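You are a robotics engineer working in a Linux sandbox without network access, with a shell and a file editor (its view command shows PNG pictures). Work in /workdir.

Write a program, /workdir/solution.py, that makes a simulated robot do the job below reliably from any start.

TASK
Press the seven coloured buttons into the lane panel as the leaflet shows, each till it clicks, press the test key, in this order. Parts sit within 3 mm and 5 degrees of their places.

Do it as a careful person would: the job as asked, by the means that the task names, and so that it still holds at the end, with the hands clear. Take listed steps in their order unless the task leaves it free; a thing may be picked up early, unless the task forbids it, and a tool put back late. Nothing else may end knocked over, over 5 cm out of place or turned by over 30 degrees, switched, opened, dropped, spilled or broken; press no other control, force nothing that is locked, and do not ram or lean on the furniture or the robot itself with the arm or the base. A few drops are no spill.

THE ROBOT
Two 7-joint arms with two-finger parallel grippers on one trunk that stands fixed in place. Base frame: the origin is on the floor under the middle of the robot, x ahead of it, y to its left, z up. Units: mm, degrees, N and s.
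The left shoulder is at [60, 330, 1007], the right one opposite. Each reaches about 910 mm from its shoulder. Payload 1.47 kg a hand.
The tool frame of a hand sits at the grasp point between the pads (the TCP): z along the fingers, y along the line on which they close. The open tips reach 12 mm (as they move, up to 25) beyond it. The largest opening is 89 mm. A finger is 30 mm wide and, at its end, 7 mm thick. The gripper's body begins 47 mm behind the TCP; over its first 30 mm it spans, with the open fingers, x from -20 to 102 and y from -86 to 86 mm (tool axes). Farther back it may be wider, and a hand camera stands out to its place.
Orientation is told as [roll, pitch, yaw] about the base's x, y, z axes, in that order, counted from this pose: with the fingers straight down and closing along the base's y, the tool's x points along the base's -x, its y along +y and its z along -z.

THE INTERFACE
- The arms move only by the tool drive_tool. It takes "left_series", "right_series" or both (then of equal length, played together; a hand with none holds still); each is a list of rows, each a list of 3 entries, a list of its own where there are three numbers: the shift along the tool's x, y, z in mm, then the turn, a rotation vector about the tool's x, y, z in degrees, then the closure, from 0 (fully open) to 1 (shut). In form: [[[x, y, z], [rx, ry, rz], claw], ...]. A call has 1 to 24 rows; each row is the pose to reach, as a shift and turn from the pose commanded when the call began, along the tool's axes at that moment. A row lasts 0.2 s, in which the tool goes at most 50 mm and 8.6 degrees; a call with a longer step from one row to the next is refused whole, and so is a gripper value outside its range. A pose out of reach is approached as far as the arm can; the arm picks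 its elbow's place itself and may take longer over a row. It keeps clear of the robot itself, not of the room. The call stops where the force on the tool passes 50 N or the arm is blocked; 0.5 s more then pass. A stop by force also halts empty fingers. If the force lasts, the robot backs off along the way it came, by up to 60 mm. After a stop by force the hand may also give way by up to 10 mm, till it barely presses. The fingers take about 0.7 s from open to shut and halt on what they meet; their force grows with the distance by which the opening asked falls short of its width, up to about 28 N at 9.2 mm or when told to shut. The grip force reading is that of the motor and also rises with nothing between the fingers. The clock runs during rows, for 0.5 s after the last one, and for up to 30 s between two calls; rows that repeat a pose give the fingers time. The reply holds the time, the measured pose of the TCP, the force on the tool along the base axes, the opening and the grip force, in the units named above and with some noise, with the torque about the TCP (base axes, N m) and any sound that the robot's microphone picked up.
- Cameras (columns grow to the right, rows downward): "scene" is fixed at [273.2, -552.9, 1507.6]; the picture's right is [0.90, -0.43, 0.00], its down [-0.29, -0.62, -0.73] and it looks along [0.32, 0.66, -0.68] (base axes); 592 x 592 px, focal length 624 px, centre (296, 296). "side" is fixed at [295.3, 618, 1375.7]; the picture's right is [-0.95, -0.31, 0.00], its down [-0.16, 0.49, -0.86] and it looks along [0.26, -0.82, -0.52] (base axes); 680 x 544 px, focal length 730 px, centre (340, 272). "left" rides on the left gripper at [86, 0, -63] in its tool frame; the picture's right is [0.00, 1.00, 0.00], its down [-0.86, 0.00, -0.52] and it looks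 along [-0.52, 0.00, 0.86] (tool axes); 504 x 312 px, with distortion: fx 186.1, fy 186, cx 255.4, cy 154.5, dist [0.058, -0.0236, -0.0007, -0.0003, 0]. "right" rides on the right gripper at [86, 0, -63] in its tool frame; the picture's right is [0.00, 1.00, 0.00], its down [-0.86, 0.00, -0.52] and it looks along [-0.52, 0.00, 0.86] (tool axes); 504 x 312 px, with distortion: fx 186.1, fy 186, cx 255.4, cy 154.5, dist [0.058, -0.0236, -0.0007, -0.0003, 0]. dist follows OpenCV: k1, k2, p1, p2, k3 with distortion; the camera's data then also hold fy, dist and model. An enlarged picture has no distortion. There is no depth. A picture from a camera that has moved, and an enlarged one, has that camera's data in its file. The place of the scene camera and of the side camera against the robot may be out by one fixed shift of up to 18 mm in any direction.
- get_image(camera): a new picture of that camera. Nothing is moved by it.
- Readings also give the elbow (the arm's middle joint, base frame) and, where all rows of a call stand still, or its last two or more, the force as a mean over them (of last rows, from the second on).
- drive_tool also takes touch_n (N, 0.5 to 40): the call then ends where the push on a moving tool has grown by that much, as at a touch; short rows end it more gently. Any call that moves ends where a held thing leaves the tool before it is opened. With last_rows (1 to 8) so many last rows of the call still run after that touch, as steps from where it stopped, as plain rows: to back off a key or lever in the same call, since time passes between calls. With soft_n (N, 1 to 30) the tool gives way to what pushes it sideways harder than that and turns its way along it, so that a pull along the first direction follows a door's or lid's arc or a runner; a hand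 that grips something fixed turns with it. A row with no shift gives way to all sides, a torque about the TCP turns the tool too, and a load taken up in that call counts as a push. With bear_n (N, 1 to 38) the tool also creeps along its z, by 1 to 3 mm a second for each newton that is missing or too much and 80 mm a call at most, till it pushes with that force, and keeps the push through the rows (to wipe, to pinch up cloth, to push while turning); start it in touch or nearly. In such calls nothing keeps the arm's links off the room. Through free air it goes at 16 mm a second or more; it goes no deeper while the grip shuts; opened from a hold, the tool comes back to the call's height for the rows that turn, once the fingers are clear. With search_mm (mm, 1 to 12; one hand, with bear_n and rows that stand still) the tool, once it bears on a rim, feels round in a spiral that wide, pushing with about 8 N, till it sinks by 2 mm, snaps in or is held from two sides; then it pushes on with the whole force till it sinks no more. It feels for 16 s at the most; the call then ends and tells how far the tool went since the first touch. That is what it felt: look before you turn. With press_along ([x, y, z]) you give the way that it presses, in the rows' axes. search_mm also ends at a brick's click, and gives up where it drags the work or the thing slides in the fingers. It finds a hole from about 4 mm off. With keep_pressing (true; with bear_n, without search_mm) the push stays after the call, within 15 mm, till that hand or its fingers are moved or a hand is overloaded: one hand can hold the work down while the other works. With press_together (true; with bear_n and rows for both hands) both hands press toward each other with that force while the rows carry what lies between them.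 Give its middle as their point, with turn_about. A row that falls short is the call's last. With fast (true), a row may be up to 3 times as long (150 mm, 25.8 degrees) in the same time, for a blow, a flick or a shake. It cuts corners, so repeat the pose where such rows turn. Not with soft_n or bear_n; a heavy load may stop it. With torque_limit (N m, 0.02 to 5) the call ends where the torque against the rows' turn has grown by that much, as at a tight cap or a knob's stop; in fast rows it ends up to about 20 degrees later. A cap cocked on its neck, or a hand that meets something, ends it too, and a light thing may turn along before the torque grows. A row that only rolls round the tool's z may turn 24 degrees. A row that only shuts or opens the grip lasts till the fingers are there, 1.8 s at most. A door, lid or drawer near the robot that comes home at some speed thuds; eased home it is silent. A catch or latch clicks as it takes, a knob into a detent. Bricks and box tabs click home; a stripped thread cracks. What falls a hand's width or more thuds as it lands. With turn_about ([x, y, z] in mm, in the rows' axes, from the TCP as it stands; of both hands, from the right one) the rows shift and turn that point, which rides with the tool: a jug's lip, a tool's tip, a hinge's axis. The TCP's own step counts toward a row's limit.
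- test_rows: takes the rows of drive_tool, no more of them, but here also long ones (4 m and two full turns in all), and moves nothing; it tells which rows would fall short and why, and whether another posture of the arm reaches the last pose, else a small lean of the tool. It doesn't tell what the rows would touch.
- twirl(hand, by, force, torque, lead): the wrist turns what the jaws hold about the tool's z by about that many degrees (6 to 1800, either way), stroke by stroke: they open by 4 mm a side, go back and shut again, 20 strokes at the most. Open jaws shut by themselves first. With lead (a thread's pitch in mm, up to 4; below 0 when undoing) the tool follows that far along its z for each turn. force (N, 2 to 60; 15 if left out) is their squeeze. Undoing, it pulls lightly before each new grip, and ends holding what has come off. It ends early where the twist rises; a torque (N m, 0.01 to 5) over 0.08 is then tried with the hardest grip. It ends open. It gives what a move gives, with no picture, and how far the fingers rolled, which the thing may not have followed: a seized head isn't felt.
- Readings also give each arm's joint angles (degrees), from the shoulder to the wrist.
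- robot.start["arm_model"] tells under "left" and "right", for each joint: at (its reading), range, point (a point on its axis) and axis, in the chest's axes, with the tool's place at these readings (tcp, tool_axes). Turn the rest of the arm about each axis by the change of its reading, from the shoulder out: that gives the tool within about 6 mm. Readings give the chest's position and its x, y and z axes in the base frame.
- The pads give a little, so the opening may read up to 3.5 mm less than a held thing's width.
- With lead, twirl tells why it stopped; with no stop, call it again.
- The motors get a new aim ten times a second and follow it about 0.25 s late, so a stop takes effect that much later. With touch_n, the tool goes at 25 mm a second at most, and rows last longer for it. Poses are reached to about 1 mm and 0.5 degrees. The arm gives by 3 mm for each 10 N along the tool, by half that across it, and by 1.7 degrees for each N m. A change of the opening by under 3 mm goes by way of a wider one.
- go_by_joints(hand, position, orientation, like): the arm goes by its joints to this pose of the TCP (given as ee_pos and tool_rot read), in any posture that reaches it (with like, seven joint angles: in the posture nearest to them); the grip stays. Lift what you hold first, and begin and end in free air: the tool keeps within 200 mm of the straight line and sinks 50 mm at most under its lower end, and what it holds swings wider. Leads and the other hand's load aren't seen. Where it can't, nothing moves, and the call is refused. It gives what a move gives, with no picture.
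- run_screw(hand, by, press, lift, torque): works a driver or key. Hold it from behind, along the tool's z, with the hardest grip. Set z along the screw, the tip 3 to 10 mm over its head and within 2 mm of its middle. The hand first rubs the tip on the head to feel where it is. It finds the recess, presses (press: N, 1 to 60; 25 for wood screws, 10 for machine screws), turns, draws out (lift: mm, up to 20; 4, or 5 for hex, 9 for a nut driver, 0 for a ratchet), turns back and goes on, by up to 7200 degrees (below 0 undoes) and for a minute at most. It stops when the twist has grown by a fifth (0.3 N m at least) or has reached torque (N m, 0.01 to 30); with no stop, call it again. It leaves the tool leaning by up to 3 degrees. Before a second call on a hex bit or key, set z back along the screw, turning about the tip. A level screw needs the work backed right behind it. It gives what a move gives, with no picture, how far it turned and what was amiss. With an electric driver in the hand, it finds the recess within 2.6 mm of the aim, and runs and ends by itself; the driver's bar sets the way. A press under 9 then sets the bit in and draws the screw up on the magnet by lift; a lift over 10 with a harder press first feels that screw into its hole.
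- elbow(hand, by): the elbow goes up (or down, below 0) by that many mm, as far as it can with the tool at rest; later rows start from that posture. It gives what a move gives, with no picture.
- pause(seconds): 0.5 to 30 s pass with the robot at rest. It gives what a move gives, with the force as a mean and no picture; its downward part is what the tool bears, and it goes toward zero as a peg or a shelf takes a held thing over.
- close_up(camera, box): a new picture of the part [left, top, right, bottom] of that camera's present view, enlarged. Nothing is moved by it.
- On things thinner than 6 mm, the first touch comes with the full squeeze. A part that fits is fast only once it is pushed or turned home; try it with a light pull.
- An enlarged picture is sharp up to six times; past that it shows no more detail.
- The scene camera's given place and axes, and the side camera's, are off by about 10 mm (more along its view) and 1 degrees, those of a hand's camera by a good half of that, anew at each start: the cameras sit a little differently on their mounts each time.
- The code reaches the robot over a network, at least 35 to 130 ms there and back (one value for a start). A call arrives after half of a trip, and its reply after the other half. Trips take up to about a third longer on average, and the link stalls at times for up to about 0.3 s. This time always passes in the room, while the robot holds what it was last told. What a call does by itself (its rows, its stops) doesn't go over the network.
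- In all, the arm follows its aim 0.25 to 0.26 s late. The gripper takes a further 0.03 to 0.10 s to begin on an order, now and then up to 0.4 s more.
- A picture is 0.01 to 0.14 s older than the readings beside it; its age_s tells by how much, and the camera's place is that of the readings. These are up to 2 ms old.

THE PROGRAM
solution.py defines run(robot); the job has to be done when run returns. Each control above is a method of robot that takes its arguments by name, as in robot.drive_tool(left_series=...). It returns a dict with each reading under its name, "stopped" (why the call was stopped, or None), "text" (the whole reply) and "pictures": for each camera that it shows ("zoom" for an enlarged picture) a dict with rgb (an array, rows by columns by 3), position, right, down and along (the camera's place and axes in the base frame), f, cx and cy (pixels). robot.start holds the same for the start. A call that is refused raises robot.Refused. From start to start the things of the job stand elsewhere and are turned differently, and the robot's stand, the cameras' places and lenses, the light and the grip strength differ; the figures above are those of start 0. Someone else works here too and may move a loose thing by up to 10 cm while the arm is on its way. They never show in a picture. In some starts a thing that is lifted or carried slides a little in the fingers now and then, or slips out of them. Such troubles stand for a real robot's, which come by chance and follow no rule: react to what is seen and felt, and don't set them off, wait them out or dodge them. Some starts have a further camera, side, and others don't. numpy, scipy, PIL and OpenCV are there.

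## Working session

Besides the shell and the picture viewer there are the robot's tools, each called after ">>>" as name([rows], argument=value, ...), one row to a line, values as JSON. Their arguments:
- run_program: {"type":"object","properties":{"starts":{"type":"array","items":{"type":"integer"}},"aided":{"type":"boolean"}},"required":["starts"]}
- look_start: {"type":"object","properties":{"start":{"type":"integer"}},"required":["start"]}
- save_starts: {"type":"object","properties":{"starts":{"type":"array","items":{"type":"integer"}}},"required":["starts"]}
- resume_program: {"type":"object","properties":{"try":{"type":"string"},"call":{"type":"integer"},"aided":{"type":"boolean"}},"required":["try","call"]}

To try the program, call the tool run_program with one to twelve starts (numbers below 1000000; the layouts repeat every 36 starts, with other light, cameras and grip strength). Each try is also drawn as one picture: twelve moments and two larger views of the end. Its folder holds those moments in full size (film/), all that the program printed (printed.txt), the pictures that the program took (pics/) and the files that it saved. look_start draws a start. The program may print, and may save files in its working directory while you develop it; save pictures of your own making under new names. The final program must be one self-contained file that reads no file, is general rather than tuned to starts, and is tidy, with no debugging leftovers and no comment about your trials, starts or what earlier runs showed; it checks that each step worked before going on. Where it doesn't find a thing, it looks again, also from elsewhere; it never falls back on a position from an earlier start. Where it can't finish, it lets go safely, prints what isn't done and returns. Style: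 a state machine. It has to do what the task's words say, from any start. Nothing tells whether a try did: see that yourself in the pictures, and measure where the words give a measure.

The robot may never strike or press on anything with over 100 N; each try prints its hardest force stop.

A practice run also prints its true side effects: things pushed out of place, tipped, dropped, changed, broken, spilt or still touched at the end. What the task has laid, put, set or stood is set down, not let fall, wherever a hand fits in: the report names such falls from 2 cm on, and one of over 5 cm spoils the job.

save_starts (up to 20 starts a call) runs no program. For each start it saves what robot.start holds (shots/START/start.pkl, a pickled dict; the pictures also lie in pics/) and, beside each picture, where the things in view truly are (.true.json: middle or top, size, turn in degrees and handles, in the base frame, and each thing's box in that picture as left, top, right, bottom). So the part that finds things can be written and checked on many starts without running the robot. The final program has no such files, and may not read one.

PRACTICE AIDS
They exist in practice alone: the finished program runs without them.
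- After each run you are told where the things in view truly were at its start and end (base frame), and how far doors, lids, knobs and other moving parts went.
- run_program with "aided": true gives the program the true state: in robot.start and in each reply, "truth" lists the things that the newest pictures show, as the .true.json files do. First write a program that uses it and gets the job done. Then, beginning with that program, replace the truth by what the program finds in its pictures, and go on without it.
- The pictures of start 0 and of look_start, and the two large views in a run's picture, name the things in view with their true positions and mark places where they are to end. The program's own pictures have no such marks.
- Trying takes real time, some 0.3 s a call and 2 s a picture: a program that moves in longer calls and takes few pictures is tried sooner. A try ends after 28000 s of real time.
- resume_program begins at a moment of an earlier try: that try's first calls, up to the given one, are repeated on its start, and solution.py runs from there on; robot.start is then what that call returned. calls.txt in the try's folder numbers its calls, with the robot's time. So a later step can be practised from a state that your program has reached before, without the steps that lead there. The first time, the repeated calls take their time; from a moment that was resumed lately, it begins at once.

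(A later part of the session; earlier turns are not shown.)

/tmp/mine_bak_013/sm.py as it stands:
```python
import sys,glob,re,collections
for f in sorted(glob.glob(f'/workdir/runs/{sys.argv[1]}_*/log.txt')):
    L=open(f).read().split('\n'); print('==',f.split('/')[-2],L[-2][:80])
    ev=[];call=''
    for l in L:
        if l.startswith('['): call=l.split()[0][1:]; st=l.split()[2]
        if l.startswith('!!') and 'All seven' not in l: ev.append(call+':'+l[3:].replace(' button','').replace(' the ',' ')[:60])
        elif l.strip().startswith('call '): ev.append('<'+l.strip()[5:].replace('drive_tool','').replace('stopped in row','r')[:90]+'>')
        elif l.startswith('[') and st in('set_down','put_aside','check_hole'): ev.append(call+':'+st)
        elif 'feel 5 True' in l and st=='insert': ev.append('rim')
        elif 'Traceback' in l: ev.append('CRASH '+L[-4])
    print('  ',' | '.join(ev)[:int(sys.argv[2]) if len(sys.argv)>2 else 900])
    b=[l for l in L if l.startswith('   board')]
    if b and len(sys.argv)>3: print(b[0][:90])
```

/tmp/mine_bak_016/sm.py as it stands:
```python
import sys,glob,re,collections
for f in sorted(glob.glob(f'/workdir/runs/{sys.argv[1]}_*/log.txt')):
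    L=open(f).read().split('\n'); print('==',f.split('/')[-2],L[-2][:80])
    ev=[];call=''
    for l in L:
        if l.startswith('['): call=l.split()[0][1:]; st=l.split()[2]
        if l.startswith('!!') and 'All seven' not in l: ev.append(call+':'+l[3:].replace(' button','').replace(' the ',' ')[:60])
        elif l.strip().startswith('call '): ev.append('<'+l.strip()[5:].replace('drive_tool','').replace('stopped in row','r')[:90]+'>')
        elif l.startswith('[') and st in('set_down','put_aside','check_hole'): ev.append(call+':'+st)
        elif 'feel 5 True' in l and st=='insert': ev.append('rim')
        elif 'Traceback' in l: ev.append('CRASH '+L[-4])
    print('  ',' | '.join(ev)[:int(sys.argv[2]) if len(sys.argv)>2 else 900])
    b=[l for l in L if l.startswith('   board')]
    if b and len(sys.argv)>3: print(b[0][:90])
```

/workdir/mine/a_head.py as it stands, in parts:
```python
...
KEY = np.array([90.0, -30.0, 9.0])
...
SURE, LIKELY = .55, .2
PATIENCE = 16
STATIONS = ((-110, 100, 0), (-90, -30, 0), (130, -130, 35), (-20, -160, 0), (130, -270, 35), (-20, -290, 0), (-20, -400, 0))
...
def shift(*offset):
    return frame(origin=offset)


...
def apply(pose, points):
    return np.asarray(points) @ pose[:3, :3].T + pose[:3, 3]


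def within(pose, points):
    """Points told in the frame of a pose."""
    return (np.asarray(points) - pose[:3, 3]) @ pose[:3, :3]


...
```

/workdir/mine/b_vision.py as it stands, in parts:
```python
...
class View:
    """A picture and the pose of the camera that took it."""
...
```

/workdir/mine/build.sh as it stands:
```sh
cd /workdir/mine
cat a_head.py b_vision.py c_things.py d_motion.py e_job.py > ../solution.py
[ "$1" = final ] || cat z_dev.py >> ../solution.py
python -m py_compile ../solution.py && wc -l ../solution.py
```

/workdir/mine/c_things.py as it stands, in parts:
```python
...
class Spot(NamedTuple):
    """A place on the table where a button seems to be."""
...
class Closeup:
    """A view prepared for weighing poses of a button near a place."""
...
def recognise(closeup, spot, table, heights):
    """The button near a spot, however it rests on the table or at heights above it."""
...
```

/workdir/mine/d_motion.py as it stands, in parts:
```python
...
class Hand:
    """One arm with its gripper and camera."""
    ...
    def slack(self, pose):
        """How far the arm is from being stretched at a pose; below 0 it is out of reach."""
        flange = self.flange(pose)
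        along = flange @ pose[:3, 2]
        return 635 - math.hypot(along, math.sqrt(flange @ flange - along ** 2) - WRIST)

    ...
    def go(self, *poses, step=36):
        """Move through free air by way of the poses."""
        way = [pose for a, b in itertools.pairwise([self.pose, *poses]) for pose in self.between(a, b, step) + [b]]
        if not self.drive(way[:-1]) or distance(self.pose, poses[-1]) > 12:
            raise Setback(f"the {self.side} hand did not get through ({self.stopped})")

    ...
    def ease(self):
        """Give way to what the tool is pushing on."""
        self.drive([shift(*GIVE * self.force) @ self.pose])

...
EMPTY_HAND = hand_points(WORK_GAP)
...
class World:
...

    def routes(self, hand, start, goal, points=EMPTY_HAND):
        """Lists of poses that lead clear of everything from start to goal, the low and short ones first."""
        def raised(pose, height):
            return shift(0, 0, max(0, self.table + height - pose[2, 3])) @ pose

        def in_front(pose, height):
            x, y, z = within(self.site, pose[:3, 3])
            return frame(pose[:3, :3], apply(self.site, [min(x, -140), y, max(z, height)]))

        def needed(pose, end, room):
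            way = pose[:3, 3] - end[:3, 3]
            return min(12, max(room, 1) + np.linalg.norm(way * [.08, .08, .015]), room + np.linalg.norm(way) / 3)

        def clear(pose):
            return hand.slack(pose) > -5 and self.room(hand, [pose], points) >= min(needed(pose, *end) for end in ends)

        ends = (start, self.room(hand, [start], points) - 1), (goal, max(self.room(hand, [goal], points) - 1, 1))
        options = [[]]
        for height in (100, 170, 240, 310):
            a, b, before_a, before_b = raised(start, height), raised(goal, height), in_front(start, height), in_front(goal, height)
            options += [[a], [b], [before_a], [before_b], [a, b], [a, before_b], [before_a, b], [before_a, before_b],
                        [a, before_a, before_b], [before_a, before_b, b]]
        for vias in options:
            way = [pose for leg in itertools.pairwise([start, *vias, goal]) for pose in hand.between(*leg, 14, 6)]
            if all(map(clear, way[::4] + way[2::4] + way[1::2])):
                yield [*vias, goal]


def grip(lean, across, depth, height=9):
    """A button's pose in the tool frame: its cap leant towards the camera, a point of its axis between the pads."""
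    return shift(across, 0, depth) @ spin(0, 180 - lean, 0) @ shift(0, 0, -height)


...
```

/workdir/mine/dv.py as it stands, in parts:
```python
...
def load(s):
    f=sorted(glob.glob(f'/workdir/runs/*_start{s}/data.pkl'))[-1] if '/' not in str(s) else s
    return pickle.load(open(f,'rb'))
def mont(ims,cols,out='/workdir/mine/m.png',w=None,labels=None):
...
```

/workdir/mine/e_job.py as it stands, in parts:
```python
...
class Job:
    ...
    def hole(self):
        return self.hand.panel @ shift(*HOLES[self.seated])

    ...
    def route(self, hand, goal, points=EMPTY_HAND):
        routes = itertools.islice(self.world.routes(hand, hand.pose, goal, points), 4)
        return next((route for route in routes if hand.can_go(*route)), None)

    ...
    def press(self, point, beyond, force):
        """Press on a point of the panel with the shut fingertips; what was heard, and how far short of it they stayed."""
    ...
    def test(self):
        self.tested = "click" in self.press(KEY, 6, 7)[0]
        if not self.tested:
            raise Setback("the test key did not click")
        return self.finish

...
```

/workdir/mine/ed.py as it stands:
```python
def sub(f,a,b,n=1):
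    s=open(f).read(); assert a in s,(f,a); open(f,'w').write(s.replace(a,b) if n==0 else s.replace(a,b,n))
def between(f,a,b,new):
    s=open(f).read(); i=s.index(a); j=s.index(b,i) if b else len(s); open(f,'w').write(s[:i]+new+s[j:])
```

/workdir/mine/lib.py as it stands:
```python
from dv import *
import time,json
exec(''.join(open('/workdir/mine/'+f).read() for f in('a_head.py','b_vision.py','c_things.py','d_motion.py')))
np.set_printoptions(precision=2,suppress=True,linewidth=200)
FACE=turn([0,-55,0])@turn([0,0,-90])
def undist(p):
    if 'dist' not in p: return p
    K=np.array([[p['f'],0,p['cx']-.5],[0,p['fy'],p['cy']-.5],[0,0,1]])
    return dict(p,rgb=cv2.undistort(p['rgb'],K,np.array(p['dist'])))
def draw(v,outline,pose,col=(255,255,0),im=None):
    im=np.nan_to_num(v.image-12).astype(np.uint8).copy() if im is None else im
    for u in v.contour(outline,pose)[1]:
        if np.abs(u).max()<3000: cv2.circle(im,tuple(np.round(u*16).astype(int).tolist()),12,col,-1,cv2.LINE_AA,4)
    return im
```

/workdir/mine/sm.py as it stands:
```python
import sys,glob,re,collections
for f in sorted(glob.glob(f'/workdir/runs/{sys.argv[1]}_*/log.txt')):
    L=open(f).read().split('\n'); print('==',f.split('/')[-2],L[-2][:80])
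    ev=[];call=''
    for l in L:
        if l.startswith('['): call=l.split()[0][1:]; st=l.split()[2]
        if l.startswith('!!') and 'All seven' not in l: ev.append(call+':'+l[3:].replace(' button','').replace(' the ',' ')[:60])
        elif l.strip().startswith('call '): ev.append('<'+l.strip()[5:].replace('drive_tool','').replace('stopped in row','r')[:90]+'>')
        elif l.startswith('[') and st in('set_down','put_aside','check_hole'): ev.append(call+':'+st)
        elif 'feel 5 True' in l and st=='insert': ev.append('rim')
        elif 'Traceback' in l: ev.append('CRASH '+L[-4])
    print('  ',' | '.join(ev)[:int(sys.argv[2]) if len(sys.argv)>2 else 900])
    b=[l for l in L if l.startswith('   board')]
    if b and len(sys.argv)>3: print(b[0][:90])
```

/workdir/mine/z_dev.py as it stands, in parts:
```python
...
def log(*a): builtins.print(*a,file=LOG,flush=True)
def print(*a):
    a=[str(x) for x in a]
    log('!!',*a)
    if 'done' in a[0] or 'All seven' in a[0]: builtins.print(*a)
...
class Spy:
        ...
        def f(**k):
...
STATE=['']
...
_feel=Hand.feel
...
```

>>> resume_program(try="016_start124", call=281, aided=true)

```text
start 124: the program crashed; ended at 452 s after 3 calls; force stops 0; side effects: none; picture: runs/017_start124/film.png
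truly, at the start (base frame, mm): red lane button middle [633.0, -55.0, 758.0], turned -7.0 degrees; white lane button middle [439.0, 199.0, 758.0], turned -53.0 degrees; green lane button middle [432.0, 146.0, 758.0], turned 60.0 degrees; yellow lane button middle [339.0, -9.0, 758.0], turned 141.0 degrees; blue lane button middle [618.0, 129.0, 758.0], turned -101.0 degrees; black lane button middle [636.0, 6.0, 758.0], turned 90.0 degrees; orange lane button middle [501.0, 144.0, 758.0], turned 55.0 degrees; test key middle [542.0, 210.0, 811.0], slid to -0.0 (shut 0.0, open 3.0); button holder middle [496.0, 30.0, 752.0], turned -90.0 degrees
truly, at the end (base frame, mm): red lane button middle [579.0, 390.0, 858.0], turned -13.0 degrees; white lane button middle [579.0, 330.0, 858.0], turned -67.0 degrees; green lane button middle [578.0, 270.0, 858.0], turned 72.0 degrees; yellow lane button middle [579.0, 210.0, 858.0], turned 125.0 degrees; blue lane button middle [435.0, 347.0, 759.0], turned -103.0 degrees; black lane button middle [636.0, 6.0, 758.0], turned 90.0 degrees; orange lane button middle [501.0, 144.0, 758.0], turned 55.0 degrees; test key middle [542.0, 210.0, 811.0], slid to -0.0 (shut 0.0, open 3.0); button holder middle [496.0, 30.0, 752.0], turned -90.0 degrees; fork hood middle [536.0, -390.0, 768.0], turned -90.0 degrees; new tine middle [658.0, -530.0, 748.0], turned -91.0 degrees; divider plate middle [506.0, 570.0, 792.0], turned 0.0 degrees; new tine middle [710.0, -530.0, 748.0], turned -89.0 degrees; leaflet middle [818.0, 218.0, 873.0], turned -79.0 degrees; divider plate middle [506.0, 606.0, 792.0], turned 0.0 degrees; clamp plate middle [676.0, -700.0, 745.0], turned -90.0 degrees
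truly, parts that move: test key slides from 0 (shut) to 3 (open) mm: -0 at the start, -0 to -0 on the way, -0 at the end
start [442.9, 248.7, 826.0] [-0.6  0.1  0.7] 0.2 None  [([636.0, 6.0, 758.0], 0)]
push [453.6, 247.8, 813.7] [0.2 0.9 0.4] 0.2 None  [([636.0, 6.0, 758.0], 0)]
pull [450.4, 247.2, 818.7] [-0.7  0.6  0.6] 0.2 None  [([636.0, 6.0, 758.0], 0)]
Traceback (most recent call last):
  File "solution.py", line 14, in run
    show('pic',robot.close_up(camera='left',box=[200,100,300,170]))
    ~~~~^^^^^^^^^^^^^^^^^^^^^^^^^^^^^^^^^^^^^^^^^^^^^^^^^^^^^^^^^^^
  File "solution.py", line 5, in show
    A=R.from_euler('xyz',r['left_tool_rot'],degrees=True).as_matrix()@np.diag([-1,1,-1])
                         ~^^^^^^^^^^^^^^^^^
KeyError: 'left_tool_rot'
```

```bash
cd /workdir/mine; python - <<'E'
from ed import *
sub('d_motion.py','def routes(self, hand, start, goal, points=EMPTY_HAND):','def routes(self, hand, start, goal, points=EMPTY_HAND, care=1):')
sub('d_motion.py','return min(12, max(room, 1) + np.linalg.norm(way * [.08, .08, .015]), room + np.linalg.norm(way) / 3)','return min(12 * care, max(room * care, 1) + care * np.linalg.norm(way * [.08, .08, .015]), room + np.linalg.norm(way) / 3)')
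sub('d_motion.py','hand.slack(pose) > -5 and self.room','hand.slack(pose) > -5 / care and self.room')
sub('e_job.py','routes = itertools.islice(self.world.routes(hand, hand.pose, goal, points), 4)','routes = (route for care in (1, .5) for route in itertools.islice(self.world.routes(hand, hand.pose, goal, points, care), 3))')
sub('a_head.py','PATIENCE = 16','PATIENCE = 24')
sub('e_job.py','self.press(KEY, 6, 7)','self.press(KEY, 9, 7)')
E
sh build.sh; cat >> ../solution.py <<'E'
_feel2=Hand.feel
def feel3(h,pose,force,step):
    if force!=16 or STATE[0]!='insert': return _feel2(h,pose,force,step)
    j=JOB[0]; n=j.hole[:3,2]; out=[]; heard=''
    def ht(): return round(within(j.hole,apply(h.pose,j.grip[:3,3]))[2],1)
    def tug(tag):
        h.ease(); a=ht(); r=_feel(h,shift(*(6*n))@h.pose,4,.5); out.append(f'TUG{tag} {r} {a}->{ht()} {h.heard}')
    for k,d in enumerate((5,1,0,-1,-2,-3,-4,-5,-6.5,-8)):
        h.go(shift(*((d+6)*n))@pose,step=1.5); f=h.force@j.hole[:3,:3]; out.append(f'{d}:{ht()}/{f[2]:.0f}({np.hypot(*f[:2]):.0f}){h.heard}'); heard+=h.heard
        if 'snap' in heard: break
        if d==0 and j.seated%2: tug('0')
    tug('1'); log('     LADDER',*out); h.heard=heard
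    return True
Hand.feel=feel3
E
python - <<'E'
from lib import *
D=[d for d in load(139) if d['tag']=='locate'][:1]+[d for d in load(139) if d['tag']=='locate'][4:5]
ims=[]
for d in D:
    v=View(d['pic'],d['mount']); P=np.array([687,-69,762.]); S=recognise(Closeup(v,P),Spot(1,P,'red'),740,(0,)); print(S[1:]); ims+=[d['pic']['rgb'],draw(v,button_outline,S.pose)]
mont(ims,4,w=380)
E
```

```text
1423 ../solution.py
(np.float64(27.117096294249798), np.float64(0.5397638609781106), np.float64(15.283484850919914), 'red')
(np.float64(65.10709734782553), np.float64(0.8742020240738266), np.float64(22.153419436768814), 'red')
```

View /workdir/mine/m.png

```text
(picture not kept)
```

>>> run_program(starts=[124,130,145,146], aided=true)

```text
start 124: the program ran to its end; ended at 594 s after 386 calls; force stops 0; side effects: none; picture: runs/018_start124/film.png
truly, at the start (base frame, mm): red lane button middle [633.0, -55.0, 758.0], turned -7.0 degrees; white lane button middle [439.0, 199.0, 758.0], turned -53.0 degrees; green lane button middle [432.0, 146.0, 758.0], turned 60.0 degrees; yellow lane button middle [339.0, -9.0, 758.0], turned 141.0 degrees; blue lane button middle [618.0, 129.0, 758.0], turned -101.0 degrees; black lane button middle [636.0, 6.0, 758.0], turned 90.0 degrees; orange lane button middle [501.0, 144.0, 758.0], turned 55.0 degrees; test key middle [542.0, 210.0, 811.0], slid to -0.0 (shut 0.0, open 3.0); button holder middle [496.0, 30.0, 752.0], turned -90.0 degrees
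truly, at the end (base frame, mm): red lane button middle [579.0, 390.0, 858.0], turned -13.0 degrees; white lane button middle [579.0, 330.0, 858.0], turned -66.0 degrees; green lane button middle [579.0, 270.0, 858.0], turned 71.0 degrees; yellow lane button middle [579.0, 210.0, 858.0], turned 125.0 degrees; blue lane button middle [545.0, 390.0, 809.0], turned 63.0 degrees; black lane button middle [545.0, 330.0, 809.0], turned 90.0 degrees; orange lane button middle [545.0, 270.0, 809.0], turned 69.0 degrees; test key middle [542.0, 210.0, 811.0], slid to -0.0 (shut 0.0, open 3.0); divider plate middle [506.0, 570.0, 792.0], turned 0.0 degrees; divider plate middle [506.0, 606.0, 792.0], turned 0.0 degrees; divider plate middle [506.0, 642.0, 792.0], turned 0.0 degrees; divider plate middle [506.0, 678.0, 792.0], turned 0.0 degrees; fork hood middle [536.0, -390.0, 768.0], turned -90.0 degrees; new tine middle [658.0, -530.0, 748.0], turned -91.0 degrees; plate holder middle [506.0, 625.0, 758.0], turned -90.0 degrees; new tine middle [710.0, -530.0, 748.0], turned -89.0 degrees
truly, parts that move: test key slides from 0 (shut) to 3 (open) mm: -0 at the start, -0 to 1.8 on the way, -0 at the end
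All seven buttons clicked home and the test key is pressed.

start 130: the program ran to its end; ended at 277 s after 198 calls; force stops 0; side effects: none; picture: runs/018_start130/film.png
truly, at the start (base frame, mm): red lane button middle [531.0, 137.0, 759.0], turned -71.0 degrees; white lane button middle [630.0, -20.0, 758.0], turned 167.0 degrees; green lane button middle [404.0, -51.0, 758.0], turned -115.0 degrees; yellow lane button middle [332.0, 78.0, 758.0], turned -27.0 degrees; blue lane button middle [646.0, 120.0, 758.0], turned 60.0 degrees; black lane button middle [334.0, 145.0, 758.0], turned -89.0 degrees; orange lane button middle [595.0, 121.0, 758.0], turned -147.0 degrees; test key middle [542.0, 210.0, 811.0], slid to -0.0 (shut 0.0, open 3.0); button holder middle [496.0, 30.0, 752.0], turned -90.0 degrees; divider plate middle [506.0, 570.0, 792.0], turned 0.0 degrees
truly, at the end (base frame, mm): red lane button middle [355.0, 300.0, 752.0], turned 96.0 degrees; white lane button middle [630.0, -20.0, 758.0], turned 167.0 degrees; green lane button middle [404.0, -51.0, 758.0], turned -115.0 degrees; yellow lane button middle [332.0, 78.0, 758.0], turned -27.0 degrees; blue lane button middle [646.0, 120.0, 758.0], turned 60.0 degrees; black lane button middle [334.0, 145.0, 758.0], turned -89.0 degrees; orange lane button middle [595.0, 121.0, 758.0], turned -147.0 degrees; test key middle [542.0, 210.0, 811.0], slid to -0.0 (shut 0.0, open 3.0); divider plate middle [506.0, 570.0, 792.0], turned 0.0 degrees; divider plate middle [506.0, 606.0, 792.0], turned 0.0 degrees; divider plate middle [506.0, 642.0, 792.0], turned 0.0 degrees; divider plate middle [506.0, 678.0, 792.0], turned 0.0 degrees; fork hood middle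 [536.0, -390.0, 768.0], turned -90.0 degrees; plate holder middle [506.0, 625.0, 758.0], turned -90.0 degrees; new tine middle [658.0, -530.0, 748.0], turned -91.0 degrees; new tine middle [710.0, -530.0, 748.0], turned -89.0 degrees
truly, parts that move: test key slides from 0 (shut) to 3 (open) mm: -0 at the start, -0 to -0 on the way, -0 at the end
Not done: the red button, the white button, the green button, the yellow button, the blue button, the black button, the orange button, the test key

start 145: the program ran to its end; ended at 578 s after 389 calls; force stops 0; side effects: none; picture: runs/018_start145/film.png
truly, at the start (base frame, mm): red lane button middle [386.0, -221.0, 758.0], turned -151.0 degrees; white lane button middle [558.0, -245.0, 758.0], turned -39.0 degrees; green lane button middle [584.0, -23.0, 758.0], turned -179.0 degrees; yellow lane button middle [483.0, 94.0, 758.0], turned -30.0 degrees; blue lane button middle [496.0, -211.0, 758.0], turned -34.0 degrees; black lane button middle [680.0, -106.0, 758.0], turned 138.0 degrees; orange lane button middle [688.0, -180.0, 758.0], turned 132.0 degrees; test key middle [592.0, 60.0, 811.0], slid to -0.0 (shut 0.0, open 3.0); button holder middle [546.0, -120.0, 752.0], turned -90.0 degrees
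truly, at the end (base frame, mm): red lane button middle [629.0, 240.0, 858.0], turned -137.0 degrees; white lane button middle [629.0, 180.0, 858.0], turned -54.0 degrees; green lane button middle [629.0, 120.0, 858.0], turned 121.0 degrees; yellow lane button middle [629.0, 60.0, 858.0], turned -46.0 degrees; blue lane button middle [595.0, 240.0, 809.0], turned -50.0 degrees; black lane button middle [595.0, 180.0, 809.0], turned 140.0 degrees; orange lane button middle [595.0, 120.0, 809.0], turned 152.0 degrees; test key middle [592.0, 60.0, 811.0], slid to -0.0 (shut 0.0, open 3.0); divider plate middle [556.0, 528.0, 792.0], turned 0.0 degrees; divider plate middle [556.0, 492.0, 792.0], turned 0.0 degrees; divider plate middle [556.0, 456.0, 792.0], turned 0.0 degrees; fork hood middle [586.0, -540.0, 768.0], turned -90.0 degrees; divider plate middle [556.0, 420.0, 792.0], turned 0.0 degrees; plate holder middle [556.0, 475.0, 758.0], turned -90.0 degrees; square pot middle [566.0, 720.0, 785.0], turned -90.0 degrees; scrap tray middle [656.0, -425.0, 755.0], turned -90.0 degrees
truly, parts that move: test key slides from 0 (shut) to 3 (open) mm: -0 at the start, -0 to 2 on the way, -0 at the end
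All seven buttons clicked home and the test key is pressed.

start 146: the program ran to its end; ended at 564 s after 378 calls; force stops 0; side effects: none; picture: runs/018_start146/film.png
truly, at the start (base frame, mm): red lane button middle [618.0, -15.0, 758.0], turned 76.0 degrees; white lane button middle [404.0, -182.0, 758.0], turned -139.0 degrees; green lane button middle [562.0, -43.0, 758.0], turned -32.0 degrees; yellow lane button middle [698.0, -45.0, 758.0], turned 163.0 degrees; blue lane button middle [486.0, 62.0, 758.0], turned 178.0 degrees; black lane button middle [516.0, -228.0, 758.0], turned -119.0 degrees; orange lane button middle [538.0, 88.0, 758.0], turned 13.0 degrees; test key middle [592.0, 60.0, 811.0], slid to -0.0 (shut 0.0, open 3.0)
truly, at the end (base frame, mm): red lane button middle [629.0, 240.0, 858.0], turned 121.0 degrees; white lane button middle [629.0, 180.0, 858.0], turned -124.0 degrees; green lane button middle [629.0, 120.0, 858.0], turned -62.0 degrees; yellow lane button middle [629.0, 60.0, 858.0], turned 118.0 degrees; blue lane button middle [595.0, 240.0, 809.0], turned 175.0 degrees; black lane button middle [595.0, 180.0, 809.0], turned -107.0 degrees; orange lane button middle [595.0, 120.0, 809.0], turned -73.0 degrees; test key middle [592.0, 60.0, 811.0], slid to -0.0 (shut 0.0, open 3.0); divider plate middle [556.0, 528.0, 792.0], turned 0.0 degrees; divider plate middle [556.0, 492.0, 792.0], turned 0.0 degrees; divider plate middle [556.0, 456.0, 792.0], turned 0.0 degrees; fork hood middle [586.0, -540.0, 768.0], turned -90.0 degrees; divider plate middle [556.0, 420.0, 792.0], turned 0.0 degrees; plate holder middle [556.0, 475.0, 758.0], turned -90.0 degrees; square pot middle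 [566.0, 720.0, 785.0], turned -90.0 degrees; scrap tray middle [656.0, -425.0, 755.0], turned -90.0 degrees
truly, parts that move: test key slides from 0 (shut) to 3 (open) mm: -0 at the start, -0 to 2.1 on the way, -0 at the end
All seven buttons clicked home and the test key is pressed.
```

```bash
cd /workdir/mine; grep -h LADDER /workdir/runs/018_*/log.txt | cut -c13-; python sm.py 018
```

```text
5:3.0/-0(2) 1:1.6/0(4) 0:1.1/4(3) -1:0.3/9(2)snap TUG1 True 0.3->0.3 
5:5.3/-0(1) 1:1.8/1(1) 0:1.6/4(0) TUG0 False 1.4->6.8  -1:1.6/5(3) -2:0.6/11(7)snap TUG1 True 0.6->0.6 
5:4.5/-0(0) 1:1.6/1(1) 0:1.4/4(1) -1:1.3/7(0) -2:0.3/12(3)snap TUG1 True 0.3->0.3 
5:4.1/-0(1) 1:1.7/1(2) 0:1.8/2(2) TUG0 False 1.7->6.5  -1:1.7/7(4) -2:0.3/13(7)snap TUG1 True 0.4->0.4 
5:5.8/0(3) 1:1.9/7(1) 0:1.0/9(4)snap TUG1 True 1.0->1.0 
5:4.2/1(1) 1:1.1/0(1) 0:1.0/4(2) TUG0 False 1.1->7.2  -1:1.1/4(2) -2:0.2/10(2)snap TUG1 True 0.2->0.2 
5:5.3/1(2) 1:1.8/3(1) 0:1.7/4(1) -1:1.6/8(2) -2:0.4/12(6)snap TUG1 True 0.4->0.4 
5:5.9/-0(1) 1:1.3/1(1) 0:1.2/5(1) -1:1.1/8(3) -2:0.2/12(4)snap TUG1 True 0.2->0.2 
5:5.0/-1(1) 1:0.8/1(2) 0:0.8/3(2) TUG0 False 0.8->6.9  -1:0.6/3(1) -2:0.4/8(2) -3:-0.7/15(7)snap TUG1 True -0.7->-0.6 
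5:4.9/1(1) 1:1.3/-0(2) 0:1.1/2(2) -1:1.0/8(4) -2:-0.0/10(6)snap TUG1 True -0.0->0.1 
5:4.6/1(1) 1:1.3/0(1) 0:1.1/5(1) TUG0 False 1.3->6.7  -1:1.3/6(2) -2:0.2/10(4)snap TUG1 True 0.2->0.2 
5:5.3/0(1) 1:0.9/1(0) 0:1.2/1(0) -1:1.1/6(2) -2:-0.2/10(4)snap TUG1 True -0.2->-0.2 
5:5.9/-0(1) 1:1.1/1(0) 0:1.0/4(0) TUG0 False 1.0->6.9  -1:1.2/5(1) -2:-0.1/11(4)snap TUG1 True -0.1->-0.1 
5:5.1/-0(0) 1:1.3/1(2) 0:1.2/4(2) -1:1.0/7(3) -2:-0.1/12(5)snap TUG1 True -0.1->-0.1 
5:6.2/-0(3) 1:2.1/3(1) 0:1.9/7(0) -1:0.8/9(0)snap TUG1 True 0.9->0.9 
5:6.1/2(4) 1:3.0/7(2) 0:2.0/10(2)snap TUG1 True 2.0->2.1 
5:4.9/-1(1) 1:1.7/2(0) 0:1.5/4(1) -1:1.4/8(2) -2:0.3/17(6)snap TUG1 True 0.3->0.3 
5:6.3/0(5) 1:1.6/3(6) 0:1.5/6(8) TUG0 True 1.7->3.4  -1:1.6/5(9) -2:0.4/12(12)snap TUG1 True 0.4->0.4 
5:5.6/-0(0) 1:1.2/2(1) 0:1.2/5(1) -1:1.1/7(3) -2:0.1/11(6)snap TUG1 True 0.0->0.0 
5:4.6/-1(1) 1:1.4/1(1) 0:1.4/3(2) TUG0 False 1.3->6.3  -1:1.3/5(2) -2:0.2/9(4)snap TUG1 True 0.2->0.2 
5:4.7/-0(1) 1:1.8/0(1) 0:1.7/5(1) -1:1.6/9(2) -2:0.7/14(5)snap TUG1 True 0.7->0.7 
== 018_start124 END 594.4 calls 386 real 409 cpu 81
   
== 018_start130 END 277.1 calls 198 real 222 cpu 33
   120:set_down | 120:set_down: right hand did not get through (None) | 128:recover: right hand did not get through (None) | 131:recover: right hand did not get through (None) | 134:recover: right hand did not get through (None) | 137:recover: right hand did not get through (None) | 140:recover: right hand did not get through (None) | 143:recover: right hand did not get through (None) | 146:recover: right hand did not get through (None) | 149:recover: right hand did not get through (None) | 152:recover: right hand did not get through (None) | 155:recover: right hand did not get through (None) | 158:recover: right hand did not get through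 (None) | 161:recover: right hand did not get through (None) | 164:recover: right hand did not get through (None) | 167:recover: right hand did not get through (None) | 170:recover: right hand did not get through (None) | 173:recover: right hand did not get 
== 018_start145 END 578.1 calls 389 real 391 cpu 69
   303:approach: orange is no longer where it was
== 018_start146 END 563.8 calls 378 real 375 cpu 59
   rim | rim | rim | rim | rim | rim | rim | rim
```

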